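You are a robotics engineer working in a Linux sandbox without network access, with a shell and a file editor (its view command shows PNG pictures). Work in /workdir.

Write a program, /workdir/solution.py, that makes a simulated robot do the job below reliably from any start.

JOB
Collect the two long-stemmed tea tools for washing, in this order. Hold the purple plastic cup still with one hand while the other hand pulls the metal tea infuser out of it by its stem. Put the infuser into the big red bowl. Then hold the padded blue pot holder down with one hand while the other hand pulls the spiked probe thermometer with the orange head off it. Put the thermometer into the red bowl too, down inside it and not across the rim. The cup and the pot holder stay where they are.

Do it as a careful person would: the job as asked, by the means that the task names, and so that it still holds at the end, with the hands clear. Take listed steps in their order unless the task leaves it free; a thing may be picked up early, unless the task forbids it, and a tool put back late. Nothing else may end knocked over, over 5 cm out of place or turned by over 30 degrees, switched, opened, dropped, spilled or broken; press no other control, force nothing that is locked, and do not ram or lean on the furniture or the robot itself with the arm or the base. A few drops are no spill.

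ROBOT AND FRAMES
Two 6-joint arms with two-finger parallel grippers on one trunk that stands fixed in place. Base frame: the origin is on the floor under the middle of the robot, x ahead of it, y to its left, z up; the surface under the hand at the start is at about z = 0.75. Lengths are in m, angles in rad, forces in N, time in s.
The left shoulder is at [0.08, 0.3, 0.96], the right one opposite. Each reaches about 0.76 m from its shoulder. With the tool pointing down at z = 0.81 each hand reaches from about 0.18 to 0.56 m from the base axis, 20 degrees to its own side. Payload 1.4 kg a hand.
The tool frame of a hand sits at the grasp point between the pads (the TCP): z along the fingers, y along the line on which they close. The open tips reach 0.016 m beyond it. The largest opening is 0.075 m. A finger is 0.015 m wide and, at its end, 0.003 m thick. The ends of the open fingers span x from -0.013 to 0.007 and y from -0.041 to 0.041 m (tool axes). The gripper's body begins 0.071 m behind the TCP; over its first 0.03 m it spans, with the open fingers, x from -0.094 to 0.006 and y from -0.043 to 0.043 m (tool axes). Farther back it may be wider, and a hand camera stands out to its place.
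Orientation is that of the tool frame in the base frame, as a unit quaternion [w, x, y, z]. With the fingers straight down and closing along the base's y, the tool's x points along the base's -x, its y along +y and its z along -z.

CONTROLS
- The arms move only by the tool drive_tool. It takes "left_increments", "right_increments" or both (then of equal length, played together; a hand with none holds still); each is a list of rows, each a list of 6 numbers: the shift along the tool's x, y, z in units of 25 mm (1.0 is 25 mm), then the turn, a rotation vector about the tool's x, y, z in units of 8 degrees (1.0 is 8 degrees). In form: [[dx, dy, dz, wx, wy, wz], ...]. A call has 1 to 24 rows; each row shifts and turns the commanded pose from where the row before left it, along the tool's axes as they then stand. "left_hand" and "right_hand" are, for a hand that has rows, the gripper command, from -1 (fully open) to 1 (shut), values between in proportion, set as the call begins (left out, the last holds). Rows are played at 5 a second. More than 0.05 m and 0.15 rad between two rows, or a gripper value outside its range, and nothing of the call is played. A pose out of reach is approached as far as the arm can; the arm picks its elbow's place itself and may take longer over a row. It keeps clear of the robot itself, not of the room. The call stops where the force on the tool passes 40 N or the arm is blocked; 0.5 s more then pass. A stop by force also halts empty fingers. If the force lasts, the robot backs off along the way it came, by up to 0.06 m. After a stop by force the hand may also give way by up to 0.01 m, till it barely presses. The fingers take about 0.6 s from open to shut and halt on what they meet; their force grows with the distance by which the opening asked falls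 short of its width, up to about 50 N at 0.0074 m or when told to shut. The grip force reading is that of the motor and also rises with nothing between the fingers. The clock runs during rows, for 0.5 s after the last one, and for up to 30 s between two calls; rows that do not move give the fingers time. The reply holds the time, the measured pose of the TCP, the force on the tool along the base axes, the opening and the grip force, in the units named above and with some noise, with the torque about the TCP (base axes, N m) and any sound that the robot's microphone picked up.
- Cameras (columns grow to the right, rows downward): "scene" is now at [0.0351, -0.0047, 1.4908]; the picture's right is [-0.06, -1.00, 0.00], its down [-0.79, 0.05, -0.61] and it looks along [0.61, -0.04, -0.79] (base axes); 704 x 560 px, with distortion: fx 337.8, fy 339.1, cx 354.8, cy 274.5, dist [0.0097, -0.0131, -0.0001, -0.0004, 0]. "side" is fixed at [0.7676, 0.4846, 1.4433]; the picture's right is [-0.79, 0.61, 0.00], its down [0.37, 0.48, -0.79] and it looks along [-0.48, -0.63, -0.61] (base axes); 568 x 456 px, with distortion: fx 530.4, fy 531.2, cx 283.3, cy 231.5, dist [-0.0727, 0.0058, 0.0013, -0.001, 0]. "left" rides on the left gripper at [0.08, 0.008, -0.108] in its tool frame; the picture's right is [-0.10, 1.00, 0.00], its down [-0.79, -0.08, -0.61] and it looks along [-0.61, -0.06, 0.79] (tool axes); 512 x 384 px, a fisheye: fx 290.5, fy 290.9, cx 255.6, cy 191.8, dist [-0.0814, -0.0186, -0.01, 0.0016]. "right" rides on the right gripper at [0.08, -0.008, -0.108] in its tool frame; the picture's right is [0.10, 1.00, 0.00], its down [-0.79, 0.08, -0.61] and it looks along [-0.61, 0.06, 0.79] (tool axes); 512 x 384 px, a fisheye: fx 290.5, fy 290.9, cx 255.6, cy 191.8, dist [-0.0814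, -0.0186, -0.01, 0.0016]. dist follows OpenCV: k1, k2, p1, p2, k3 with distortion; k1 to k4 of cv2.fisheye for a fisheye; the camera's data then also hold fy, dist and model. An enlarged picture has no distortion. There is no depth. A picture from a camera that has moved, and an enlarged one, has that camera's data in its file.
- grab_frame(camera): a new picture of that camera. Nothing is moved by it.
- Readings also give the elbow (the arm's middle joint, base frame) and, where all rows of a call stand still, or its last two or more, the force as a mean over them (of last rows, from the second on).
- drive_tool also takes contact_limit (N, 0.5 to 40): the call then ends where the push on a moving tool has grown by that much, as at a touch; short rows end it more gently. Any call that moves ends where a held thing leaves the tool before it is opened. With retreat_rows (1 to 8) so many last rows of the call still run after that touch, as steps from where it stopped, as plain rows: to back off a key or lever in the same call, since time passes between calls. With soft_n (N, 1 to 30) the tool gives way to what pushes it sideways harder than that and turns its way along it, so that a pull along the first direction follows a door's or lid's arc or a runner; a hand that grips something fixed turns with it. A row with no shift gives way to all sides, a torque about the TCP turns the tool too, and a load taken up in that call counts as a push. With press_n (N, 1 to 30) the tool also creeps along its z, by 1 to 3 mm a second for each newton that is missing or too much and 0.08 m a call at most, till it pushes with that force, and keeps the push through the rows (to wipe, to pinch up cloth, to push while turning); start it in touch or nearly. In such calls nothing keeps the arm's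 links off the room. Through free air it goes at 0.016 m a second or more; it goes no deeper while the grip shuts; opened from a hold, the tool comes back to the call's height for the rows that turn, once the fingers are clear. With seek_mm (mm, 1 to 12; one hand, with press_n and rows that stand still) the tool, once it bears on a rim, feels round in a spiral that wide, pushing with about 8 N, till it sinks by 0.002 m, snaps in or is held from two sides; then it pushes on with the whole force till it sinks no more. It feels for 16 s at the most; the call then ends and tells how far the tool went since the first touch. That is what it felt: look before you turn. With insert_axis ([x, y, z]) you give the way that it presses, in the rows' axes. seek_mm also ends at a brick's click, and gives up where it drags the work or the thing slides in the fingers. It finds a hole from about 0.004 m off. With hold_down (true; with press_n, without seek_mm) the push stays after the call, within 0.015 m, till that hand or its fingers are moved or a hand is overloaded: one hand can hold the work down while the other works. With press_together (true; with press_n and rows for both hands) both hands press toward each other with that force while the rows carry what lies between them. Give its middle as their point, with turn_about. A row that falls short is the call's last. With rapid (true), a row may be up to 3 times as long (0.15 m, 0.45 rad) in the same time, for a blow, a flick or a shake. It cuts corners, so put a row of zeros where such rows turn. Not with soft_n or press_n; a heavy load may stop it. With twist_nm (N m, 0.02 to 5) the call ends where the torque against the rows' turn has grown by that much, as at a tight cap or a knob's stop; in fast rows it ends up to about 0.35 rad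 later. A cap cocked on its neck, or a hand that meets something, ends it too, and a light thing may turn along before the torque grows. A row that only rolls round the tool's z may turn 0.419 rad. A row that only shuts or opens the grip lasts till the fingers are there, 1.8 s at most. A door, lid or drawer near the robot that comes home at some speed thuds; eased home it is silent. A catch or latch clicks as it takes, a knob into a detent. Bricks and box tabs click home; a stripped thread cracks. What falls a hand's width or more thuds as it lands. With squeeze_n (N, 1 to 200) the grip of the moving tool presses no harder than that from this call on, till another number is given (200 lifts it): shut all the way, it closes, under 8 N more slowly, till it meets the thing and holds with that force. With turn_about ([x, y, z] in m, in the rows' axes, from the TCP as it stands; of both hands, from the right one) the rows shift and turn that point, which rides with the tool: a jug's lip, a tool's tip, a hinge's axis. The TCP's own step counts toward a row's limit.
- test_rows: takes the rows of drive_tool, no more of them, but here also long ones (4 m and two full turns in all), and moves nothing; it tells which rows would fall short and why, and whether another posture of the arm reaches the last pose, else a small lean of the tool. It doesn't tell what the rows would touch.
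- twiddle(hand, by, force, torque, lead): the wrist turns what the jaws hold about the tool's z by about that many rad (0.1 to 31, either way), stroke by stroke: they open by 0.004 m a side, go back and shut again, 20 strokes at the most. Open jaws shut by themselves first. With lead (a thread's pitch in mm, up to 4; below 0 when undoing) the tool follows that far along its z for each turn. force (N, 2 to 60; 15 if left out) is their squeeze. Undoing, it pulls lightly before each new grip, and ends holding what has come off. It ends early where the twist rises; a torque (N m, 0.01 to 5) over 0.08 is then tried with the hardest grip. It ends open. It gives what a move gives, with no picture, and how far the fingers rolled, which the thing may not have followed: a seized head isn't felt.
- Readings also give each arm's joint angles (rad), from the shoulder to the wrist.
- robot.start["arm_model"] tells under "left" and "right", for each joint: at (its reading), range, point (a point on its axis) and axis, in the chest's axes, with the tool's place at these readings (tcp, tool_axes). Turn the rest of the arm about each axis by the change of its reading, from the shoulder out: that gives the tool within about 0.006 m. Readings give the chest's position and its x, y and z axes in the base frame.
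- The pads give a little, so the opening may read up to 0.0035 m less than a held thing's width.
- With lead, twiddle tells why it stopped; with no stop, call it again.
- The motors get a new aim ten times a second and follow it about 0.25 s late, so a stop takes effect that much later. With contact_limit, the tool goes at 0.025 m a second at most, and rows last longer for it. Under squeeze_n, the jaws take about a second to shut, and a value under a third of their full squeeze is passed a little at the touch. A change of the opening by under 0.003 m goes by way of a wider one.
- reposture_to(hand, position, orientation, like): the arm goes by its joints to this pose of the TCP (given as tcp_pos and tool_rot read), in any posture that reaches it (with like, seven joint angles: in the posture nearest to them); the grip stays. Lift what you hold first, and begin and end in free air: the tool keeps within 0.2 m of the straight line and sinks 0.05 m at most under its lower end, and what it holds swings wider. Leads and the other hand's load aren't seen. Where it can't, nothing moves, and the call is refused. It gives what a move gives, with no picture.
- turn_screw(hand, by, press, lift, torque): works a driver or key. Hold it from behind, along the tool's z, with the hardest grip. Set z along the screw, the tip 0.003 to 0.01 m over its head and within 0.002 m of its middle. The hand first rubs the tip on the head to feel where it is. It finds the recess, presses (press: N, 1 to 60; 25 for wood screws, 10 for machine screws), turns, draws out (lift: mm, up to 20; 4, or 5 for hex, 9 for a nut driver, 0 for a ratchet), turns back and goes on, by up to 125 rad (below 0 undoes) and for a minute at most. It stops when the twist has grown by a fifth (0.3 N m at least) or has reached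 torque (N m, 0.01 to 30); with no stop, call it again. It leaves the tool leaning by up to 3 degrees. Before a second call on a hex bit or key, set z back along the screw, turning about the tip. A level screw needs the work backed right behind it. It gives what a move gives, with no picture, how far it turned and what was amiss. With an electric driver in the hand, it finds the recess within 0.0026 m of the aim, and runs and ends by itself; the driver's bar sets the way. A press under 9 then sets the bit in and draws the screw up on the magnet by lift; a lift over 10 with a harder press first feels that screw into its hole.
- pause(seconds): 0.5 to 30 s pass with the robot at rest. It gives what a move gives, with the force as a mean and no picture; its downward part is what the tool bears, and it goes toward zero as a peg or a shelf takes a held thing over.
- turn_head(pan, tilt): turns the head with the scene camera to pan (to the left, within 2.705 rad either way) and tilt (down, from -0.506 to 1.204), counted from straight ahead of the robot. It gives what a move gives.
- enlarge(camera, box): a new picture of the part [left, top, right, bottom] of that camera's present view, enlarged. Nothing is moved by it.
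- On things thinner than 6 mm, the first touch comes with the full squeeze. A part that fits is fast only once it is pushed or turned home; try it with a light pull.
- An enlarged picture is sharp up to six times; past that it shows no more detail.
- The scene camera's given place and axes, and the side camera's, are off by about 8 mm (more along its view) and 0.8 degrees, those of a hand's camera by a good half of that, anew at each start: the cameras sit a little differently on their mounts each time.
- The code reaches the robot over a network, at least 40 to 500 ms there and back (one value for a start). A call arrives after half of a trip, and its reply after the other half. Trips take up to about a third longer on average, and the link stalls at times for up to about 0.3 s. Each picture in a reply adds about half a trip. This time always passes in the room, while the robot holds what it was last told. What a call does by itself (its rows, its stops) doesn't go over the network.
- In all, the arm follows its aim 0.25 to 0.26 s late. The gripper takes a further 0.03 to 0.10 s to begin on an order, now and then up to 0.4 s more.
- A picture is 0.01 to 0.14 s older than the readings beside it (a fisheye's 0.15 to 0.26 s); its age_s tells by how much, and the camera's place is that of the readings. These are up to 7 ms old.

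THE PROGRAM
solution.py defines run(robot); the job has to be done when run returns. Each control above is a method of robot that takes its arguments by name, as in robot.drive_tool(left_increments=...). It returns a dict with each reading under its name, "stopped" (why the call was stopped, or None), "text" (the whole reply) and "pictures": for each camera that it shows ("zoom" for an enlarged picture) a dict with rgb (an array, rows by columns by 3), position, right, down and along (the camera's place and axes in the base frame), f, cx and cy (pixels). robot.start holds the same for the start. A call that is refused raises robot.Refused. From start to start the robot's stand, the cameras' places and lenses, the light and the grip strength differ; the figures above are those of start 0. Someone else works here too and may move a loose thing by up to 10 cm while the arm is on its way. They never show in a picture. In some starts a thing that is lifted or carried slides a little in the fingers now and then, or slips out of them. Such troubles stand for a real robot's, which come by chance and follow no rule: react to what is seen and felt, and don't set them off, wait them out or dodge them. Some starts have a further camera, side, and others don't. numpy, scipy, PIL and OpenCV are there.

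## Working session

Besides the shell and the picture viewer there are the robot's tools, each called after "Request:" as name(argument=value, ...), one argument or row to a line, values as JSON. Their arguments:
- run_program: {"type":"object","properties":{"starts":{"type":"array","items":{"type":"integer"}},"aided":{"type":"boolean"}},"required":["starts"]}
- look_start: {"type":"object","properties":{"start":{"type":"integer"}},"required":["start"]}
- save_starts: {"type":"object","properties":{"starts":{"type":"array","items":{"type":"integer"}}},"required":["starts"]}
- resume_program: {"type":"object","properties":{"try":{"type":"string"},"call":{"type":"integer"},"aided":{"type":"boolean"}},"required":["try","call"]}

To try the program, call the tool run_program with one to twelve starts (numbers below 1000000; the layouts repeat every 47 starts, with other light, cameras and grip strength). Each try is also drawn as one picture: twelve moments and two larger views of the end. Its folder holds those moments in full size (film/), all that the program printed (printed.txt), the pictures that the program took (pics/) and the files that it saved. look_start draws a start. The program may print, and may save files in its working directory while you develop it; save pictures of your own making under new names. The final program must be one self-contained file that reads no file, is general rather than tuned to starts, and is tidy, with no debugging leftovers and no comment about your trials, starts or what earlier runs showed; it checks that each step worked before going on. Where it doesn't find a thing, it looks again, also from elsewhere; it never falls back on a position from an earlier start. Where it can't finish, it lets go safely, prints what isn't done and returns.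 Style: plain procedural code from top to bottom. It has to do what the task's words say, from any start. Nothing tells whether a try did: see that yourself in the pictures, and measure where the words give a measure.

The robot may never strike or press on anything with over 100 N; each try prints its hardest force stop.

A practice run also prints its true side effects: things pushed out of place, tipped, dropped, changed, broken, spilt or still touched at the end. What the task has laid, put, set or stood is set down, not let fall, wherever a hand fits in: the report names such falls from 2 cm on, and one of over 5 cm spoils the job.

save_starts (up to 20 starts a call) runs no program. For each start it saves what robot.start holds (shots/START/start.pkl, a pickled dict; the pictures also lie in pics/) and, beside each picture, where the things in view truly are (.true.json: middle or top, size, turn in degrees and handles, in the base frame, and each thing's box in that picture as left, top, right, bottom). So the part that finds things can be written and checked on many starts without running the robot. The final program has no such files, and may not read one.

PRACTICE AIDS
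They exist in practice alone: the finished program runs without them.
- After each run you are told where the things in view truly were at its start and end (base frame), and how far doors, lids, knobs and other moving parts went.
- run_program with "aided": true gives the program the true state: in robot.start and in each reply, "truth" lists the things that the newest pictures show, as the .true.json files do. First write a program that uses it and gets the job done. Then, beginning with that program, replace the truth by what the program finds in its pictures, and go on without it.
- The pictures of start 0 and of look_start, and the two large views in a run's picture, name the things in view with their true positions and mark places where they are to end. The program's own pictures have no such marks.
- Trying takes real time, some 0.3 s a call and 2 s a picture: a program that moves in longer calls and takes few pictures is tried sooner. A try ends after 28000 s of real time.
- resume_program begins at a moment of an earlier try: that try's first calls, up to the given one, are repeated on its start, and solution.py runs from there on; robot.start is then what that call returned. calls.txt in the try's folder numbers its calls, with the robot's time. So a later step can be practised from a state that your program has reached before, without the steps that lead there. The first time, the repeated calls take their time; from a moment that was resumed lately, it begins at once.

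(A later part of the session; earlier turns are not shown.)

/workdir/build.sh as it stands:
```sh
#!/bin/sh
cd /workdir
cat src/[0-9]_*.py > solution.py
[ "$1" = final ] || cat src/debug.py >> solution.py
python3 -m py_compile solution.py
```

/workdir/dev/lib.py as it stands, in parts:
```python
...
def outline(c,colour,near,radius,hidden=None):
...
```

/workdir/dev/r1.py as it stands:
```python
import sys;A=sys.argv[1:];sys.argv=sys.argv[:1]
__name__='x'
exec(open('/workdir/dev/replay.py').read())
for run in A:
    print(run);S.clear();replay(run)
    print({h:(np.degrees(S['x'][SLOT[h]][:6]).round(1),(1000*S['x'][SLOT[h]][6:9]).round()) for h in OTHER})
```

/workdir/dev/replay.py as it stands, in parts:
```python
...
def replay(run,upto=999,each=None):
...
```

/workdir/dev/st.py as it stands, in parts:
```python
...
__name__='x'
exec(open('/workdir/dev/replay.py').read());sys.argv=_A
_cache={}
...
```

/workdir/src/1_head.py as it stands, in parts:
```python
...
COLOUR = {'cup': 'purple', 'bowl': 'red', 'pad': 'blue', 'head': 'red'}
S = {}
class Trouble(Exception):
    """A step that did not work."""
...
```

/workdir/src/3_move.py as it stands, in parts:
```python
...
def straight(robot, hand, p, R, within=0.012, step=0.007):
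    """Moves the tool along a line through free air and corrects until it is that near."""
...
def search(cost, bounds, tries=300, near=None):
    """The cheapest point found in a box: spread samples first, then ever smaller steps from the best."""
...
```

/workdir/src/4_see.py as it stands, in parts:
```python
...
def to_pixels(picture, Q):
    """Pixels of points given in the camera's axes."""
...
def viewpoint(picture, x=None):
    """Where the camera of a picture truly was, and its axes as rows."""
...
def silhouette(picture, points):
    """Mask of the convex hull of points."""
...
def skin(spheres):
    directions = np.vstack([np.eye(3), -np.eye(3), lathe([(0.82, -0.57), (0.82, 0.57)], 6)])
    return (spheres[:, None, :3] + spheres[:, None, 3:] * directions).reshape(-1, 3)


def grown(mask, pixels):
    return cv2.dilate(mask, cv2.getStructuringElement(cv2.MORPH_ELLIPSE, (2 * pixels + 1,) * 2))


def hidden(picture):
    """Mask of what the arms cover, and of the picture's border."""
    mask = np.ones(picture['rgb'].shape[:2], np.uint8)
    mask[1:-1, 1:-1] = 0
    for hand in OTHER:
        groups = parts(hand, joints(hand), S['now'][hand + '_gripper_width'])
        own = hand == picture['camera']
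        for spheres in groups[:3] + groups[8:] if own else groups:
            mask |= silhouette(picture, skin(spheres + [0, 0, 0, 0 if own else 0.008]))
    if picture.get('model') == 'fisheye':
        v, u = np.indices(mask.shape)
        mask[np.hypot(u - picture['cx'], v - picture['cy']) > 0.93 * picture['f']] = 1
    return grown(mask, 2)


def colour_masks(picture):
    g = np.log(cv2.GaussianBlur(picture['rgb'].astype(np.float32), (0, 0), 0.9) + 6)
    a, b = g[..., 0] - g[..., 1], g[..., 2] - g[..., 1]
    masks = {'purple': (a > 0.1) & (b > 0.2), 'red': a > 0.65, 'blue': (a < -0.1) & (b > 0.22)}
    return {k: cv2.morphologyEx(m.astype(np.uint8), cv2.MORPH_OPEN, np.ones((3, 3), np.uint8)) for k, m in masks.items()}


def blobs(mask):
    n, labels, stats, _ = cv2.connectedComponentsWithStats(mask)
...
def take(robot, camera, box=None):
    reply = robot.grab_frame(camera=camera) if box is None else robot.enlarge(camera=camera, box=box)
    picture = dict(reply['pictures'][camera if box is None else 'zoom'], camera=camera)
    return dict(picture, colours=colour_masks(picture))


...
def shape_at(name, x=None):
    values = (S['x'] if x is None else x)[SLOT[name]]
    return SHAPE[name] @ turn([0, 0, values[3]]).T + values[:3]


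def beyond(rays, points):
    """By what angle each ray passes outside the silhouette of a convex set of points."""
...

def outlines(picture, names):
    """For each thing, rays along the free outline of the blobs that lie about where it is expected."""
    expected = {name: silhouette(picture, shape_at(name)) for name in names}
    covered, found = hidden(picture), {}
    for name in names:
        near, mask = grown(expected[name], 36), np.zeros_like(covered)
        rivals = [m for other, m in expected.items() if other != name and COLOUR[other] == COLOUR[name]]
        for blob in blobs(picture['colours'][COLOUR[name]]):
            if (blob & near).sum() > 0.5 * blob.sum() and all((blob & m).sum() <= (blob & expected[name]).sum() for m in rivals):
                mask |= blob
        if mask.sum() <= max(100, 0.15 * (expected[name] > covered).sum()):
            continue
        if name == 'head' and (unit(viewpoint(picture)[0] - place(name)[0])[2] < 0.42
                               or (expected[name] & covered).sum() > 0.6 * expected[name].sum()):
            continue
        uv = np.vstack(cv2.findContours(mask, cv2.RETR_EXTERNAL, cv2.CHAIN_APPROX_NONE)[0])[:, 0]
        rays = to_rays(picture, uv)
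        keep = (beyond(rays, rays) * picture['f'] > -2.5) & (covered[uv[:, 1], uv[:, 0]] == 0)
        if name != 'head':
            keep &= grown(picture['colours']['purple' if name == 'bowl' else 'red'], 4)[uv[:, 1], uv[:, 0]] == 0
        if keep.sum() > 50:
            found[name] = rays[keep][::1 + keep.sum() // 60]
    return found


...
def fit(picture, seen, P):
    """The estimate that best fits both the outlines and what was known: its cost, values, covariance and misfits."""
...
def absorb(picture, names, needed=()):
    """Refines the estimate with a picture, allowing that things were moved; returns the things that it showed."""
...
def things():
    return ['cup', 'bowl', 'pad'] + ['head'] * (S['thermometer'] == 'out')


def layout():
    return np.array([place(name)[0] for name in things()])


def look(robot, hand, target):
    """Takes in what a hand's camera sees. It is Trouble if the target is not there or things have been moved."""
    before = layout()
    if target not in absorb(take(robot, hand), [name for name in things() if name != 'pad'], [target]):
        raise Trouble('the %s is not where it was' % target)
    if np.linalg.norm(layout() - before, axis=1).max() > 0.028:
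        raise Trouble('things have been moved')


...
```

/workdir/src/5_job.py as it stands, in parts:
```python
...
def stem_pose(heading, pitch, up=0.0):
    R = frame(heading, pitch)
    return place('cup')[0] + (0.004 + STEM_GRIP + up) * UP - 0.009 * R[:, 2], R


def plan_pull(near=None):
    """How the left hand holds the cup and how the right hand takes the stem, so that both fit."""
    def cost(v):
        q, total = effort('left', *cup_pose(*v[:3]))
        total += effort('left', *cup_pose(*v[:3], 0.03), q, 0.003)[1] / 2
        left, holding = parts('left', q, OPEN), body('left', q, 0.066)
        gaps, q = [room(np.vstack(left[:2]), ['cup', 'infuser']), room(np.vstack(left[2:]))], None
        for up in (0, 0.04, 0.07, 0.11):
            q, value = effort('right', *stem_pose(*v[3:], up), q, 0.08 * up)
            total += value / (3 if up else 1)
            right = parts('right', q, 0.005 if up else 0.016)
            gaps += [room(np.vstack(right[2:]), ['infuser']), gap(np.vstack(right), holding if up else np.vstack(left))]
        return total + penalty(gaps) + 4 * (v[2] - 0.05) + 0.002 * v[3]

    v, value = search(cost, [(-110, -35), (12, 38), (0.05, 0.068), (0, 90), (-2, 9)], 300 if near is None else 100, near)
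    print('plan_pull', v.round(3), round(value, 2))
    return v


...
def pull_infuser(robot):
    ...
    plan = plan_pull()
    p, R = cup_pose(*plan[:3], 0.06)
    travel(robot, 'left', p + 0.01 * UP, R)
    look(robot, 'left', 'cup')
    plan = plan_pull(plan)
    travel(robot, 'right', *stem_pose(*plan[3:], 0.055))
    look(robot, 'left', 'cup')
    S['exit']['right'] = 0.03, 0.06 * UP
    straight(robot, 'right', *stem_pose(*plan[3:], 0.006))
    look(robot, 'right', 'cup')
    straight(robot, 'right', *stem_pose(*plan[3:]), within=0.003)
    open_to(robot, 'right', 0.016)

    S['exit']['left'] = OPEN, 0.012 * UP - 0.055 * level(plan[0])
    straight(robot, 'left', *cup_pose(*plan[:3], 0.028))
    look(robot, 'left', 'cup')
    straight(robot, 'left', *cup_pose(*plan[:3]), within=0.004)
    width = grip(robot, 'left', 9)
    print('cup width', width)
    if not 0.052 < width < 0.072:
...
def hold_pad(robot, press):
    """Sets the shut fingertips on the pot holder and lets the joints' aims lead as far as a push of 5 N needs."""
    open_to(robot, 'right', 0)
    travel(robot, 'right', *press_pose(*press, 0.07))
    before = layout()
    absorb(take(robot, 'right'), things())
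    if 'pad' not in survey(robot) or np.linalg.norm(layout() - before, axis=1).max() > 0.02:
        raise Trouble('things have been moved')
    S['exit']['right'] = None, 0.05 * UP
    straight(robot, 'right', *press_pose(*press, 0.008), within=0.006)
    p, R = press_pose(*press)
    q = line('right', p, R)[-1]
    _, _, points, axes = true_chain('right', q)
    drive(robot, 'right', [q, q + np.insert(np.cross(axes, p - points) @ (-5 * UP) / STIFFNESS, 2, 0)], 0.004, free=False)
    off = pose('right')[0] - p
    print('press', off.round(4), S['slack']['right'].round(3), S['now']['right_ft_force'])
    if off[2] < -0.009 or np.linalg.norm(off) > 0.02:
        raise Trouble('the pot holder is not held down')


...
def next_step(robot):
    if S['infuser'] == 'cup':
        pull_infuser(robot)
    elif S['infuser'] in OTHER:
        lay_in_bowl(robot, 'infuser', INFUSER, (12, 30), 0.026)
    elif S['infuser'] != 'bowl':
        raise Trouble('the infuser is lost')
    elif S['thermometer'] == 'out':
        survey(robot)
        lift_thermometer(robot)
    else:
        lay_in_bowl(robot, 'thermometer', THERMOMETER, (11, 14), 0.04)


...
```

```bash
cd /workdir && (D='[6,2,0,-6,2,0]' python3 dev/fake.py 1 0) 2>&1 | head -32
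```

```text
   [5] scene dtcp  {'cup': [-8, -5, 1], 'bowl': [-21, 5, -1], 'pad': [40, 3, 0], 'head': [0, 2, 0]} [(7, {'cup': 0.3, 'bowl': 0.2, 'pad': 0.1, 'head': 0.2})] 1 
STEP at call 5 cup out t 0.0
   [8] right dtcp [-5.0, 11.0, 17.0] {'cup': [0, 14, 0], 'bowl': [3, 12, 0], 'head': [0, 12, 0]} [(15, {'cup': 0.4, 'bowl': 0.1, 'head': 0.5})] 1 
   [11] left dtcp [4.0, 6.0, -19.0] {'cup': [3, 0, 0], 'bowl': [1, 0, 1]} [(10, {'cup': 0.3, 'bowl': 0.4})] 1 
plan_pull [-71.577  25.152   0.063  55.952   0.666] 2.33
   [13] left dtcp [-2.0, -2.0, 0.0] {'cup': [5, 0, 0], 'bowl': [1, 0, 1]} [(9, {'cup': 0.4, 'bowl': 0.3})] 1 
plan_pull [-72.968  24.223   0.062  53.69    0.575] 2.3
   [15] left dtcp [0.0, 0.0, -0.0] {'cup': [0, 0, 0], 'bowl': [0, 0, 0]} [(4, {'cup': 0.3, 'bowl': 0.3})] 1 
   [16-16] straight right [0.651 0.141 0.864] err [-0. -0. -0.] [-0.  0.  0.] room 0.010 gap 0.047
   [17] right dtcp [-6.0, -3.0, -1.0] {'cup': [2, 3, 0]} [(9, {'cup': 0.5})] 1 
   [18-18] straight right [0.653 0.144 0.859] err [-7.5 -4.4 -1.5] [-0.1  0.2 -0.2] room 0.002 gap 0.044
   [20-20] straight left [0.646 0.19  0.813] err [-0. -0. -0.] [-0.  0.  0.] room 0.012 gap 0.027
   [21] left dtcp [0.0, 1.0, 0.0] {'cup': [0, 0, 0], 'bowl': [0, 0, 0]} [(7, {'cup': 0.5, 'bowl': 0.3})] 1 
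   [22-22] straight left [0.655 0.163 0.813] err [-0.  0.  0.] [ 0. -0.  0.] room 0.012 gap 0.004
   FAKE grip cup [-2.7 -0.4 12.1]
cup width 0.063
   [24] right dtcp [0.0, 1.0, -0.0] {'cup': [1, 0, 0]} [(3, {'cup': 0.4})] 1 
TROUBLE the right hand cannot reach that far
   [34] scene dtcp  {'cup': [1, 10, 1], 'bowl': [-1, 0, 0], 'pad': [0, -1, 0], 'head': [7, 16, 0]} [(8, {'cup': 0.3, 'bowl': 0.2, 'pad': 0.1, 'head': 0.3})] 1 
STEP at call 34 cup out t 0.0
   [37] right dtcp [0.0, 1.0, 1.0] {'cup': [-2, 0, 1], 'bowl': [0, 0, 0], 'head': [-1, 0, 0]} [(10, {'cup': 0.3, 'bowl': 0.2, 'head': 0.5})] 1 
   [40] left dtcp [0.0, -0.0, -2.0] {'cup': [0, 1, 0], 'bowl': [0, 0, 0]} [(5, {'cup': 0.3, 'bowl': 0.3})] 1 
plan_pull [-66.602  23.834   0.06   39.896   0.278] 2.58
   [42] left dtcp [-2.0, -0.0, 2.0] {'cup': [2, 0, -1], 'bowl': [0, 0, 0]} [(7, {'cup': 0.4, 'bowl': 0.3})] 1 
plan_pull [-66.602  24.221   0.061  39.896   1.379] 2.56
   [44] left dtcp [0.0, 0.0, -0.0] {'cup': [0, 0, 0], 'bowl': [0, 0, 0]} [(4, {'cup': 0.4, 'bowl': 0.3})] 1 
   [45-45] straight right [0.65  0.145 0.865] err [-0.1  0.2 -0. ] [0. 0. 0.] room 0.010 gap 0.037
   [46] right dtcp [-4.0, 0.0, -1.0] {'cup': [1, 0, 0]} [(6, {'cup': 0.4})] 1 
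   [47-47] straight right [0.651 0.146 0.859] err [-0.7 -0.8  0.1] [-0. -0. -0.] room 0.006 gap 0.035
   [49-49] straight left [0.642 0.188 0.812] err [-0. -0. -0.] [-0.  0.  0.] room 0.011 gap 0.018
   [50] left dtcp [-0.0, 1.0, 0.0] {'cup': [0, 0, 0], 'bowl': [0, 0, 0]} [(9, {'cup': 0.8, 'bowl': 0.3})] 1 
   [51-51] straight left [0.653 0.162 0.812] err [-0.  0.  0.] [ 0. -0. -0.] room 0.011 gap 0.001
```

```bash
cd /workdir && python3 dev/replay.py 013_start4 112 | tail -8
```

```text
   [92] right dtcp [1.0, -0.0, -2.0] {'cup': [-1, 0, 0], 'head': [0, 0, 0]} [(19, {'cup': 0.6, 'head': 0.5})] 1 
   [93] scene dtcp  {'cup': [0, 0, 0], 'bowl': [-1, 0, 0], 'pad': [0, 0, 0]} [(25, {'cup': 0.7, 'bowl': 0.8, 'pad': 0.2})] 1 
   [98] left dtcp [2.0, 0.0, -0.0] {'cup': [0, 1, 0], 'bowl': [0, 0, 0], 'head': [0, -1, 1]} [(51, {'cup': 0.6, 'bowl': 0.6, 'head': 0.3})] 4 [(46, {'cup': 0.4, 'bowl': 0.6, 'head': 0.2})]
   [100] left dtcp [0.0, 1.0, 0.0] {'cup': [-1, 0, 0], 'bowl': [0, 0, 0], 'head': [0, 0, 0]} [(58, {'cup': 0.4, 'bowl': 1.1, 'head': 0.3})] 4 [(58, {'cup': 0.4, 'bowl': 1.2, 'head': 0.3})]
   [103] left dtcp [0.0, -0.0, 0.0] {'cup': [0, 0, 0]} [(2, {'cup': 0.3})] 1 
   [105] left dtcp [-1.0, -2.0, -1.0] {'cup': [0, 0, 0]} [(5, {'cup': 0.3})] 1 
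   [110] left dtcp [0.0, -0.0, -2.0] {'bowl': [0, 0, 0]} [(16, {'bowl': 0.8})] 1 
   [112] left dtcp [0.0, 0.0, 1.0] {} [(37, {'bowl': 3.0})] 2 [(37, {'bowl': 2.9})]
```

View /workdir/dev/m.png

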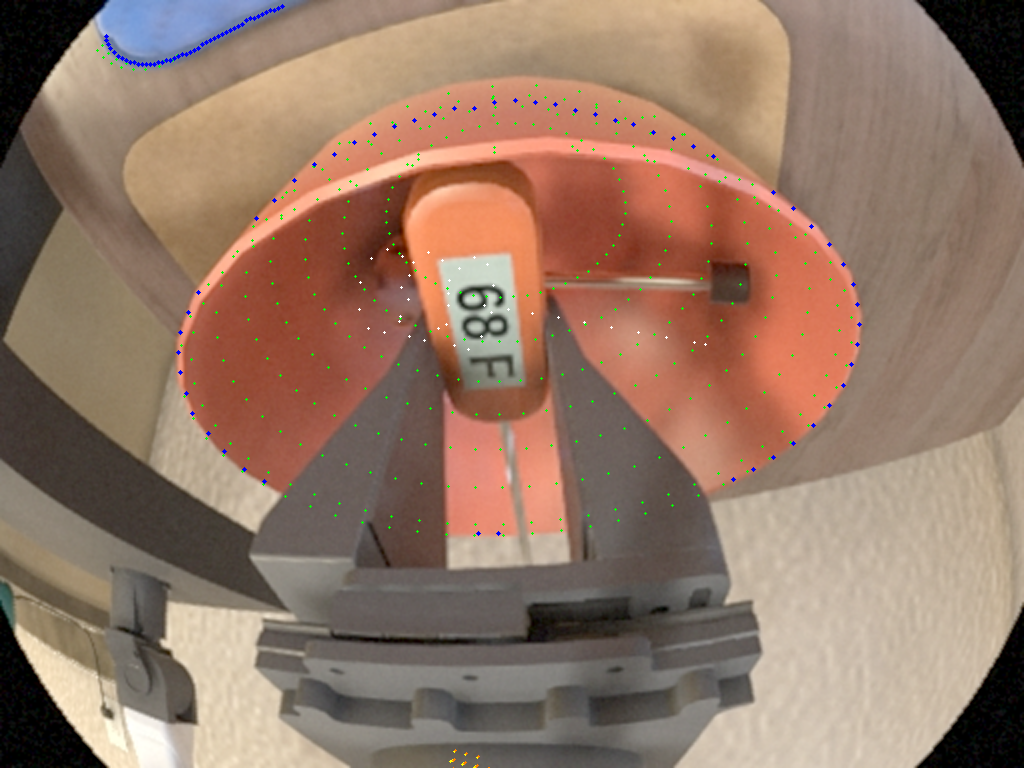

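```bash
cd /workdir && cat > dev/e1.py <<'EOF'
import sys;A=sys.argv[1:];sys.argv=sys.argv[:1]
__name__='x'
exec(open('/workdir/dev/replay.py').read())
import io,contextlib
out=[]
def each(i,pic):
    g=np.log(cv2.GaussianBlur(pic['rgb'].astype(np.float32),(0,0),0.9)+6)
    ch=np.dstack([g[...,0]-g[...,1],g[...,2]-g[...,1]])
    e=np.linalg.norm(cv2.morphologyEx(ch,cv2.MORPH_GRADIENT,np.ones((5,5),np.uint8)),axis=2)
    for n,r in outlines(pic,things()).items():
        uv=to_pixels(pic,r).round().astype(int);pos,ax=viewpoint(pic)
        m=beyond(r,(shape_at(n)-pos)@ax.T)*pic['f']+0.8
        for a,b in zip(e[uv[:,1],uv[:,0]],m):out.append((n,pic['camera']=='scene',a,b))
for run in A:
    S.clear()
    with contextlib.redirect_stdout(io.StringIO()):replay(run,each=each)
for n in('cup','bowl','head','pad'):
  for sc in(0,1):
    a=np.array([o[2:] for o in out if o[0]==n and o[1]==sc])
    if not len(a):continue
    print(n,'scene' if sc else 'hand',len(a),' '.join('%.2f:%d/%.1f/%.0f%%'%(lo,k.sum(),np.median(a[k,1]),100*(np.abs(a[k,1])>3).mean()) for lo,hi in zip([0,.08,.12,.16,.2,.3,.4],[.08,.12,.16,.2,.3,.4,9]) for k in[(a[:,0]>=lo)&(a[:,0]<hi)] if k.sum()))
EOF
python3 dev/e1.py 013_start4 013_start2 011_start1 011_start0
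```

```text
cup hand 4648 0.00:1/-2.6/0% 0.08:12/-3.9/75% 0.12:22/-2.2/27% 0.16:39/-1.3/0% 0.20:174/-0.6/0% 0.30:409/-0.4/0% 0.40:3991/0.1/0%
cup scene 771 0.12:2/-2.3/0% 0.16:2/-1.8/0% 0.20:11/-1.2/0% 0.30:75/-0.3/0% 0.40:681/0.2/0%
bowl hand 4168 0.00:44/-6.4/89% 0.08:58/-2.4/43% 0.12:63/-1.6/24% 0.16:68/-0.8/4% 0.20:287/-0.5/2% 0.30:511/-0.1/1% 0.40:3137/-0.0/3%
bowl scene 1214 0.12:13/-4.1/69% 0.16:42/-0.6/10% 0.20:110/-1.0/20% 0.30:131/-1.5/15% 0.40:918/0.2/7%
head hand 1174 0.20:6/-4.3/67% 0.30:23/-2.5/35% 0.40:1145/-0.3/6%
head scene 536 0.16:3/-2.4/33% 0.20:17/-2.2/0% 0.30:14/-1.9/21% 0.40:502/-0.2/0%
pad hand 3290 0.00:238/-7.9/84% 0.08:247/-3.8/62% 0.12:291/-2.9/52% 0.16:273/-2.1/38% 0.20:690/-1.7/37% 0.30:527/-0.2/23% 0.40:1024/0.1/17%
pad scene 1215 0.00:1/-1.8/0% 0.08:2/-1.4/0% 0.12:8/-1.8/0% 0.16:10/0.3/0% 0.20:101/-1.0/1% 0.30:298/-0.4/1% 0.40:795/0.2/0%
```

```bash
cd /workdir && python3 - <<'EOF'
import re
p='src/4_see.py';s=open(p).read()
s=s.replace("""    masks = {'purple': (a > 0.1) & (b > 0.2), 'red': a > 0.65, 'blue': (a < -0.1) & (b > 0.22)}
    return {k: cv2.morphologyEx(m.astype(np.uint8), cv2.MORPH_OPEN, np.ones((3, 3), np.uint8)) for k, m in masks.items()}
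""","""    masks = {'purple': (a > 0.1) & (b > 0.2), 'red': a > 0.65, 'blue': (a < -0.1) & (b > 0.22)}
    masks = {k: cv2.morphologyEx(m.astype(np.uint8), cv2.MORPH_OPEN, np.ones((3, 3), np.uint8)) for k, m in masks.items()}
    step = cv2.morphologyEx(np.dstack([a, b]), cv2.MORPH_GRADIENT, np.ones((5, 5), np.uint8))
    return dict(masks, edge=np.linalg.norm(step, axis=2) > 0.16)
""")
s=s.replace("""        keep = (beyond(rays, rays) * picture['f'] > -2.5) & (covered[uv[:, 1], uv[:, 0]] == 0)
        if name != 'head':
            keep &= grown(picture['colours']['purple' if name == 'bowl' else 'red'], 4)[uv[:, 1], uv[:, 0]] == 0
""","""        usable = picture['colours']['edge'] > covered
        if name != 'head':
            usable &= grown(picture['colours']['purple' if name == 'bowl' else 'red'], 4) == 0
        keep = (beyond(rays, rays) * picture['f'] > -2.5) & usable[uv[:, 1], uv[:, 0]]
""")
s=s.replace('''    before = layout()
    if target not in absorb(take(robot, hand), [name for name in things() if name != 'pad'], [target]):
        raise Trouble('the %s is not where it was' % target)
''','''    before, picture = layout(), take(robot, hand)
    if target not in absorb(picture, [name for name in things() if name != 'pad'], [target]) and not in_place(picture, target):
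        raise Trouble('the %s is not where it was' % target)
''')
s=s.replace('''def look(robot, hand, target):''','''def in_place(picture, name):
    """Whether a thing's colour fills most of the place where it is expected and stops near its outline."""
    expected, free, colour = silhouette(picture, shape_at(name)), hidden(picture) == 0, picture['colours'][COLOUR[name]]
    inside, around = (expected > 0) & free, (grown(expected, 30) > grown(expected, 12)) & free
    return colour[inside].sum() > 0.6 * inside.sum() and colour[around].sum() <= 0.15 * around.sum()


def look(robot, hand, target):''')
open(p,'w').write(s)
p='src/5_job.py';s=open(p).read()
s=s.replace('''def plan_pull(near=None):
    """How the left hand holds the cup and how the right hand takes the stem, so that both fit."""''','''def plan_pull(near=None, settled=0):
    """How the left hand holds the cup and the right one takes the stem; so many values of an earlier plan are kept."""''')
s=s.replace('''    v, value = search(cost, [(-110, -35), (12, 38), (0.05, 0.068), (0, 90), (-2, 9)], 300 if near is None else 100, near)
''','''    bounds = [(near[k], near[k]) for k in range(settled)] + [(-110, -35), (12, 38), (0.05, 0.068), (0, 90), (-2, 9)][settled:]
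    v, value = search(cost, bounds, 300 if near is None else 100 - 15 * settled, near)
''')
s=s.replace('''    straight(robot, 'right', *stem_pose(*plan[3:], 0.006))
    look(robot, 'right', 'cup')
''','''    straight(robot, 'right', *stem_pose(*plan[3:], 0.016))
    look(robot, 'right', 'cup')
    plan = plan_pull(plan, 2)
''')
s=s.replace('''    look(robot, 'right', 'cup')
    straight(robot, 'right', *stem_pose(*plan[3:]), within=0.004)
''','''    look(robot, 'right', 'cup')
    straight(robot, 'right', *stem_pose(*plan_pull(plan, 3)[3:]), within=0.004)
''')
s=s.replace("(11, 14), 0.04)","(12, 22), 0.04)")
open(p,'w').write(s)
EOF
./build.sh; (D='[6,2,0,-6,2,0]' python3 dev/fake.py 1 0) 2>&1 | cut -c1-170 | grep -v dtcp | head -40; python3 dev/r1.py 011_start1 | cut -c1-200 | head -20
```

```text
STEP at call 5 cup out t 0.0
plan_pull [-71.577  25.152   0.063  55.952   0.666] 2.33
plan_pull [-72.968  24.223   0.062  53.69    0.575] 2.3
   [16-16] straight right [0.651 0.141 0.874] err [-0. -0. -0.] [-0.  0.  0.] room 0.010 gap 0.049
plan_pull [-72.968  24.223   0.063  40.036   1.402] 2.75
   [18-18] straight right [0.651 0.146 0.859] err [-0. -0. -0.] [ 0.  0. -0.] room 0.006 gap 0.037
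   [20-20] straight left [0.646 0.19  0.813] err [-0. -0. -0.] [0. 0. 0.] room 0.013 gap 0.021
   [22-22] straight left [0.655 0.163 0.813] err [0. 0. 0.] [ 0. -0. -0.] room 0.013 gap 0.001
   FAKE grip cup [-2.  -0.2 12.2]
cup width 0.063
plan_pull [-72.968  24.223   0.063  39.069   1.384] 2.78
   [25-25] straight right [0.652 0.145 0.859] err [0. 0. 0.] [-0.  0. -0.] room 0.006 gap 0.001
   FAKE grip infuser [0.8 0.9 4.4]
stem width 0.004
   [28-28] straight right [0.652 0.145 0.979] err [-0. -0.  0.] [ 0. -0. -0.] room 0.027 gap 0.016
STEP at call 32 right out t 0.0
lay [ 67.942  25.834   0.    -10.504] 0.21
   [35-35] straight right [ 0.508 -0.027  0.871] err [-0. -0. -0.] [-0.  0. -0.] room 0.030 gap 0.287
   [37-37] straight right [ 0.509 -0.025  0.845] err [-0. -0. -0.] [-0.  0. -0.] room 0.030 gap 0.294
   lower 0.004 [-0.0005 -0.001   0.0031] [-1.1, -1.0, -0.5]
   lower -0.002 [-0.0012 -0.0027  0.0091] [-1.1, -1.0, -0.5]
   FAKE release infuser gap to bowl -0.0012
STEP at call 46 bowl out t 0.0
plan_lift [ -0.062  -0.014  20.296  56.256 -89.661  79.9  ] 0.32
   [53-53] straight right [0.395 0.159 0.783] err [-0. -0. -0.] [ 0. -0. -0.] room 0.030 gap 0.100
press [0.    0.    0.004] [ 0.004  0.056  0.     0.026  0.035 -0.045  0.015] [-1.1, -1.0, -0.5]
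   [60-60] straight left [0.479 0.206 0.781] err [-0.  0. -0.] [-0. -0.  0.] room 0.030 gap 0.033
   FAKE grip thermometer [ 8.7 -0.3  1.5]
head width 0.026
   [63-63] straight left [0.479 0.221 0.831] err [ 0. -0.  0.] [0. 0. 0.] room 0.030 gap 0.054
press after [0.00001821 0.00006221 0.00394963] [-1.1, -1.0, -0.5]
STEP at call 67 bowl left t 0.0
lay [-35.419  12.     -0.015  -2.25 ] 0.5
   [70-70] straight left [ 0.448 -0.029  0.865] err [ 0.  -0.   0.1] [-0. -0.  0.] room 0.030 gap 0.256
   [72-75] straight left [ 0.451 -0.031  0.839] err [-0.6  0.3  6.5] [ 0. -0.  0.] room 0.030 gap 0.260
   lower 0.004 [-0.003   0.002   0.0165] [-0.4, 0.8, -0.4]
   FAKE release thermometer gap to bowl -0.0008
cpu 35.416266565 est {'cup': [0.6566, 0.1512, 0.7508, 0.0734], 'bowl': [0.5014, -0.0485, 0.7542, 0.6718], 'pad': [0.468, 0.169, 0.7498, 0.005], 'head': [0.4786, 0.2138, 0
{('left', 'body'): (0.0121, 19), ('left', 'fingers'): (0.0121, 53), ('left', 'hands'): (-0.0013, 13), ('left', 'bend'): (0.0126, 13), ('right', 'body'): (0.0013, 8), ('ri
011_start1
   [5] scene dtcp  {'cup': [2, -7, 0], 'bowl': [-11, 1, 0], 'pad': [45, 0, 0], 'head': [8, 0, -1]} [(32, {'cup': 0.4, 'bowl': 0.8, 'pad': 0.3, 'head': 0.5})] 1 
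   [8] left dtcp [-2.0, 3.0, 1.0] {'cup': [8, -17, 0], 'bowl': [5, -15, 0], 'head': [8, -15, 0]} [(14, {'cup': 0.3, 'bowl': 0.3, 'head': 0.5})] 1 
   [10] left dtcp [-0.0, 0.0, -1.0] {'cup': [1, -1, 0], 'bowl': [0, -1, 0]} [(8, {'cup': 0.4, 'bowl': 0.4})] 1 
   [13] right dtcp [2.0, -8.0, -6.0] {'cup': [2, 3, 0], 'bowl': [4, 3, 0], 'head': [2, 3, 0]} [(31, {'cup': 0.6, 'bowl': 0.5, 'head': 0.8})] 1 
   [15] right dtcp [-2.0, 3.0, -4.0] {'cup': [0, -1, 0]} [(8, {'cup': 0.4})] 1 
   [17] left dtcp [1.0, 0.0, 0.0] {'cup': [0, 0, 0], 'bowl': [0, 0, 0]} [(6, {'cup': 0.4, 'bowl': 0.4})] 1 
   [19] right dtcp [-0.0, -5.0, -0.0] {'cup': [0, 1, 0]} [(6, {'cup': 0.3})] 1 
   [25] left dtcp [-0.0, 0.0, -1.0] {'cup': [1, 0, 0], 'bowl': [0, 0, 0]} [(17, {'cup': 0.6, 'bowl': 0.6})] 1 
   [28] right dtcp [0.0, 1.0, 0.0] {} [] 0 
   [32] right dtcp [0.0, 0.0, 0.0] {} [] 0 
   [34] right dtcp [0.0, 0.0, 0.0] {} [] 0 
   [39] right dtcp [-0.0, 2.0, 2.0] {'cup': [0, 0, 0], 'bowl': [1, 0, 0]} [(11, {'cup': 0.5, 'bowl': 0.5})] 1 
   [41] right dtcp [-2.0, 0.0, 1.0] {'cup': [0, 0, 0], 'bowl': [0, 0, 0]} [(12, {'cup': 0.6, 'bowl': 0.2})] 1 
   [50] right dtcp [0.0, -0.0, -1.0] {'bowl': [0, 0, 0]} [(1, {'bowl': 0.2})] 1 
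   [52] right dtcp [0.0, -1.0, -0.0] {'bowl': [0, 0, 0]} [(1, {'bowl': 0.2})] 1 
   [54] right dtcp [-0.0, 1.0, 1.0] {'cup': [0, 0, 0], 'bowl': [0, 0, 0]} [(5, {'cup': 0.4, 'bowl': 0.2})] 1 
   [56] scene dtcp  {'cup': [1, 0, 0], 'bowl': [0, 0, 0], 'pad': [0, 0, 0], 'head': [0, 0, 0]} [(31, {'cup': 0.5, 'bowl': 0.7, 'pad': 0.3, 'head': 0.3})] 1 
   [60] right dtcp [2.0, -1.0, -2.0] {'bowl': [0, -1, 0], 'head': [0, 0, 0]} [(9, {'bowl': 0.3, 'head': 0.5})] 1 
   [61] scene dtcp  {'cup': [0, 0, 0], 'bowl': [0, 0, 0], 'pad': [0, 0, 0]} [(47, {'cup': 0.4, 'bowl': 0.6, 'pad': 0.2})] 4 [(47, {'cup': 0.4, 'bowl': 0.6, 'pad': 0.1})]
```

```bash
cd /workdir && python3 dev/replay.py 011_start1 19 25 28 32 >/dev/null; python3 - <<'EOF'
from PIL import Image
im=Image.open('/workdir/dev/m.png');im.resize((1400,1050)).save('/workdir/dev/m.png')
EOF
```

```text
(no output)
```

View /workdir/dev/m.png

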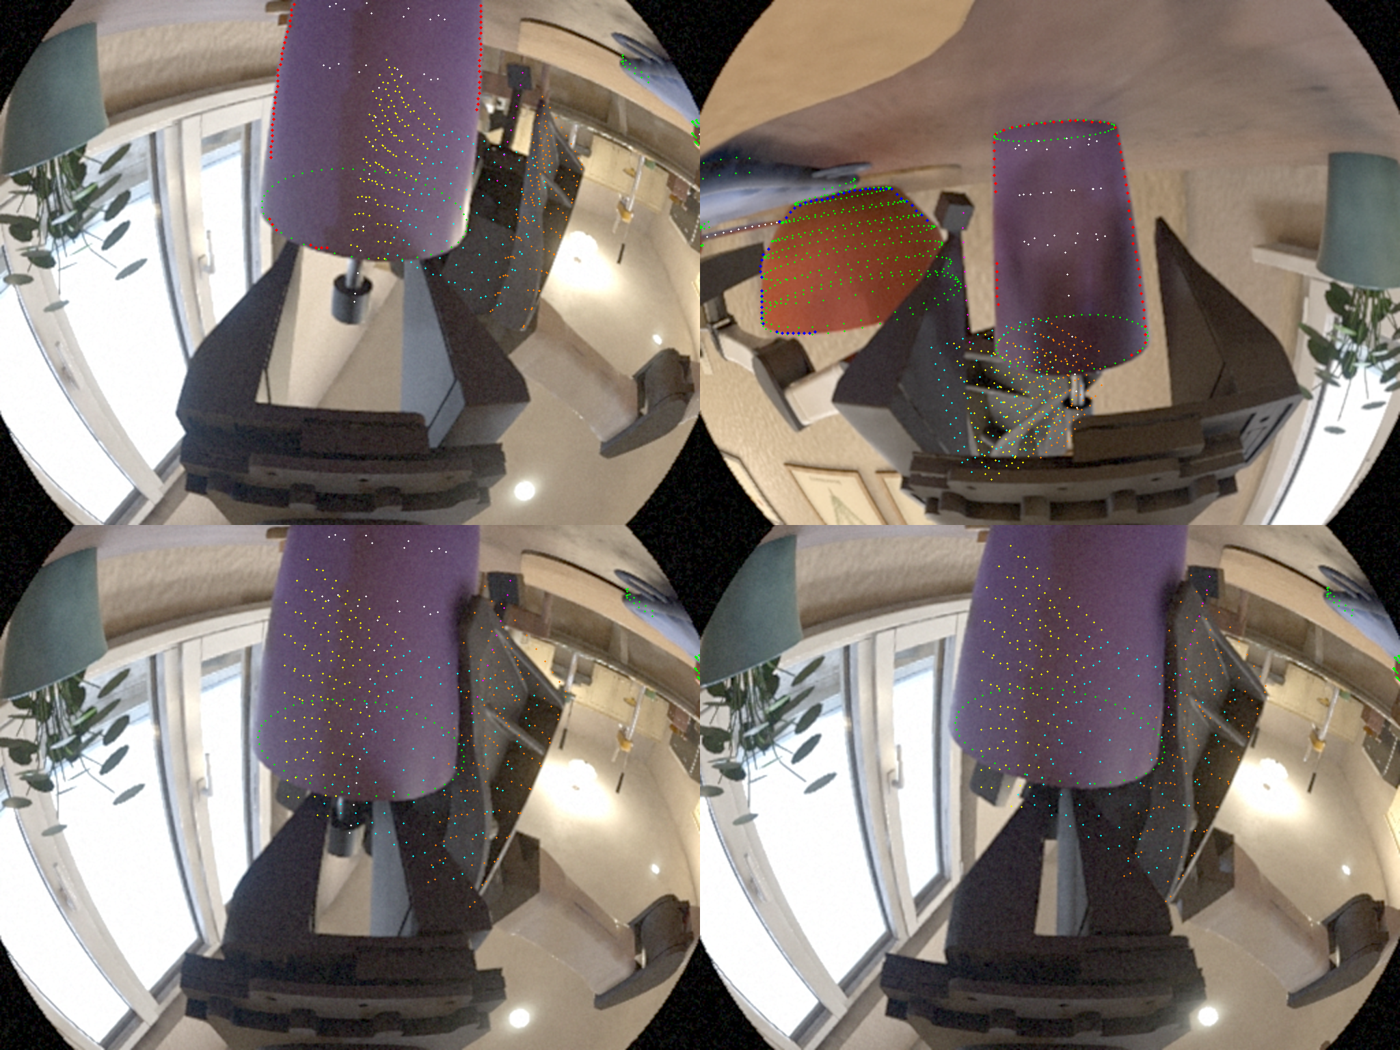

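```bash
cd /workdir && python3 - <<'EOF'
p='src/4_see.py';s=open(p).read()
s=s.replace('''def hidden(picture):
    """Mask of what the arms cover, and of the picture's border."""
    mask = np.ones(picture['rgb'].shape[:2], np.uint8)
''','''def hidden(picture, depth=9.0):
    """Mask of what the arms cover up to some distance from the camera, and of the picture's border."""
    mask, position = np.ones(picture['rgb'].shape[:2], np.uint8), viewpoint(picture)[0]
''')
s=s.replace('''            mask |= silhouette(picture, skin(spheres + [0, 0, 0, 0 if own else 0.008]))
''','''            near = own | (np.linalg.norm(spheres[:, :3] - position, axis=1) - spheres[:, 3] < depth)
            mask |= silhouette(picture, skin(spheres[near] + [0, 0, 0, 0 if own else 0.008]))
''')
s=s.replace('''    covered, found = hidden(picture), {}
    for name in names:
        near, mask''','''    found = {}
    for name in names:
        covered = hidden(picture, farthest(picture, name))
        near, mask''')
s=s.replace('''def outlines(picture, names):''','''def farthest(picture, name):
    """About how far from the camera a thing's outline lies at most."""
    return np.percentile(np.linalg.norm(shape_at(name) - viewpoint(picture)[0], axis=1), 60 if name == 'cup' else 100)


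def outlines(picture, names):''')
s=s.replace("hidden(picture) == 0, picture['colours']","hidden(picture, farthest(picture, name)) == 0, picture['colours']")
open(p,'w').write(s)
EOF
./build.sh; python3 dev/r1.py 011_start1 | cut -c1-200 | sed -n 7,14p;  python3 dev/r1.py 013_start4 | cut -c1-200 | tail -4
```

```text
   [17] left dtcp [0.0, 0.0, 0.0] {'cup': [0, 0, 0], 'bowl': [0, 0, 0]} [(7, {'cup': 0.4, 'bowl': 0.3})] 1 
   [19] right dtcp [-1.0, -5.0, -0.0] {'cup': [0, 1, 0]} [(8, {'cup': 0.4})] 1 
   [25] left dtcp [-0.0, 1.0, -1.0] {'cup': [1, -1, 0], 'bowl': [0, 0, 0]} [(16, {'cup': 0.6, 'bowl': 0.5})] 1 
   [28] right dtcp [-0.0, 1.0, 0.0] {} [] 0 
   [32] right dtcp [0.0, 0.0, 0.0] {} [] 0 
   [34] right dtcp [0.0, 0.0, 0.0] {} [] 0 
   [39] right dtcp [-0.0, 1.0, 2.0] {'cup': [0, 0, 0], 'bowl': [1, 0, 0]} [(11, {'cup': 0.5, 'bowl': 0.4})] 1 
   [41] right dtcp [-1.0, 0.0, 1.0] {'cup': [0, 0, 0], 'bowl': [0, 0, 0]} [(12, {'cup': 0.6, 'bowl': 0.2})] 1 
   [121] scene dtcp  {'bowl': [0, 1, 0], 'pad': [0, 0, 0]} [(9, {'bowl': 0.6, 'pad': 0.1})] 1 
   [124] scene dtcp  {'bowl': [0, 0, 0], 'pad': [0, 0, 0]} [(7, {'bowl': 0.4, 'pad': 0.1})] 1 
   [125] scene dtcp  {'bowl': [0, 0, 0], 'pad': [0, 0, 0]} [(6, {'bowl': 0.4, 'pad': 0.0})] 1 
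{'left': (array([-0. ,  0.1,  0.3, -0.8, -0. , -0.3]), array([-1.,  3., -0.])), 'right': (array([-0.4,  0.4,  0.3, -3.1, -1.7, -0.1]), array([-0., -2., -1.]))}
```

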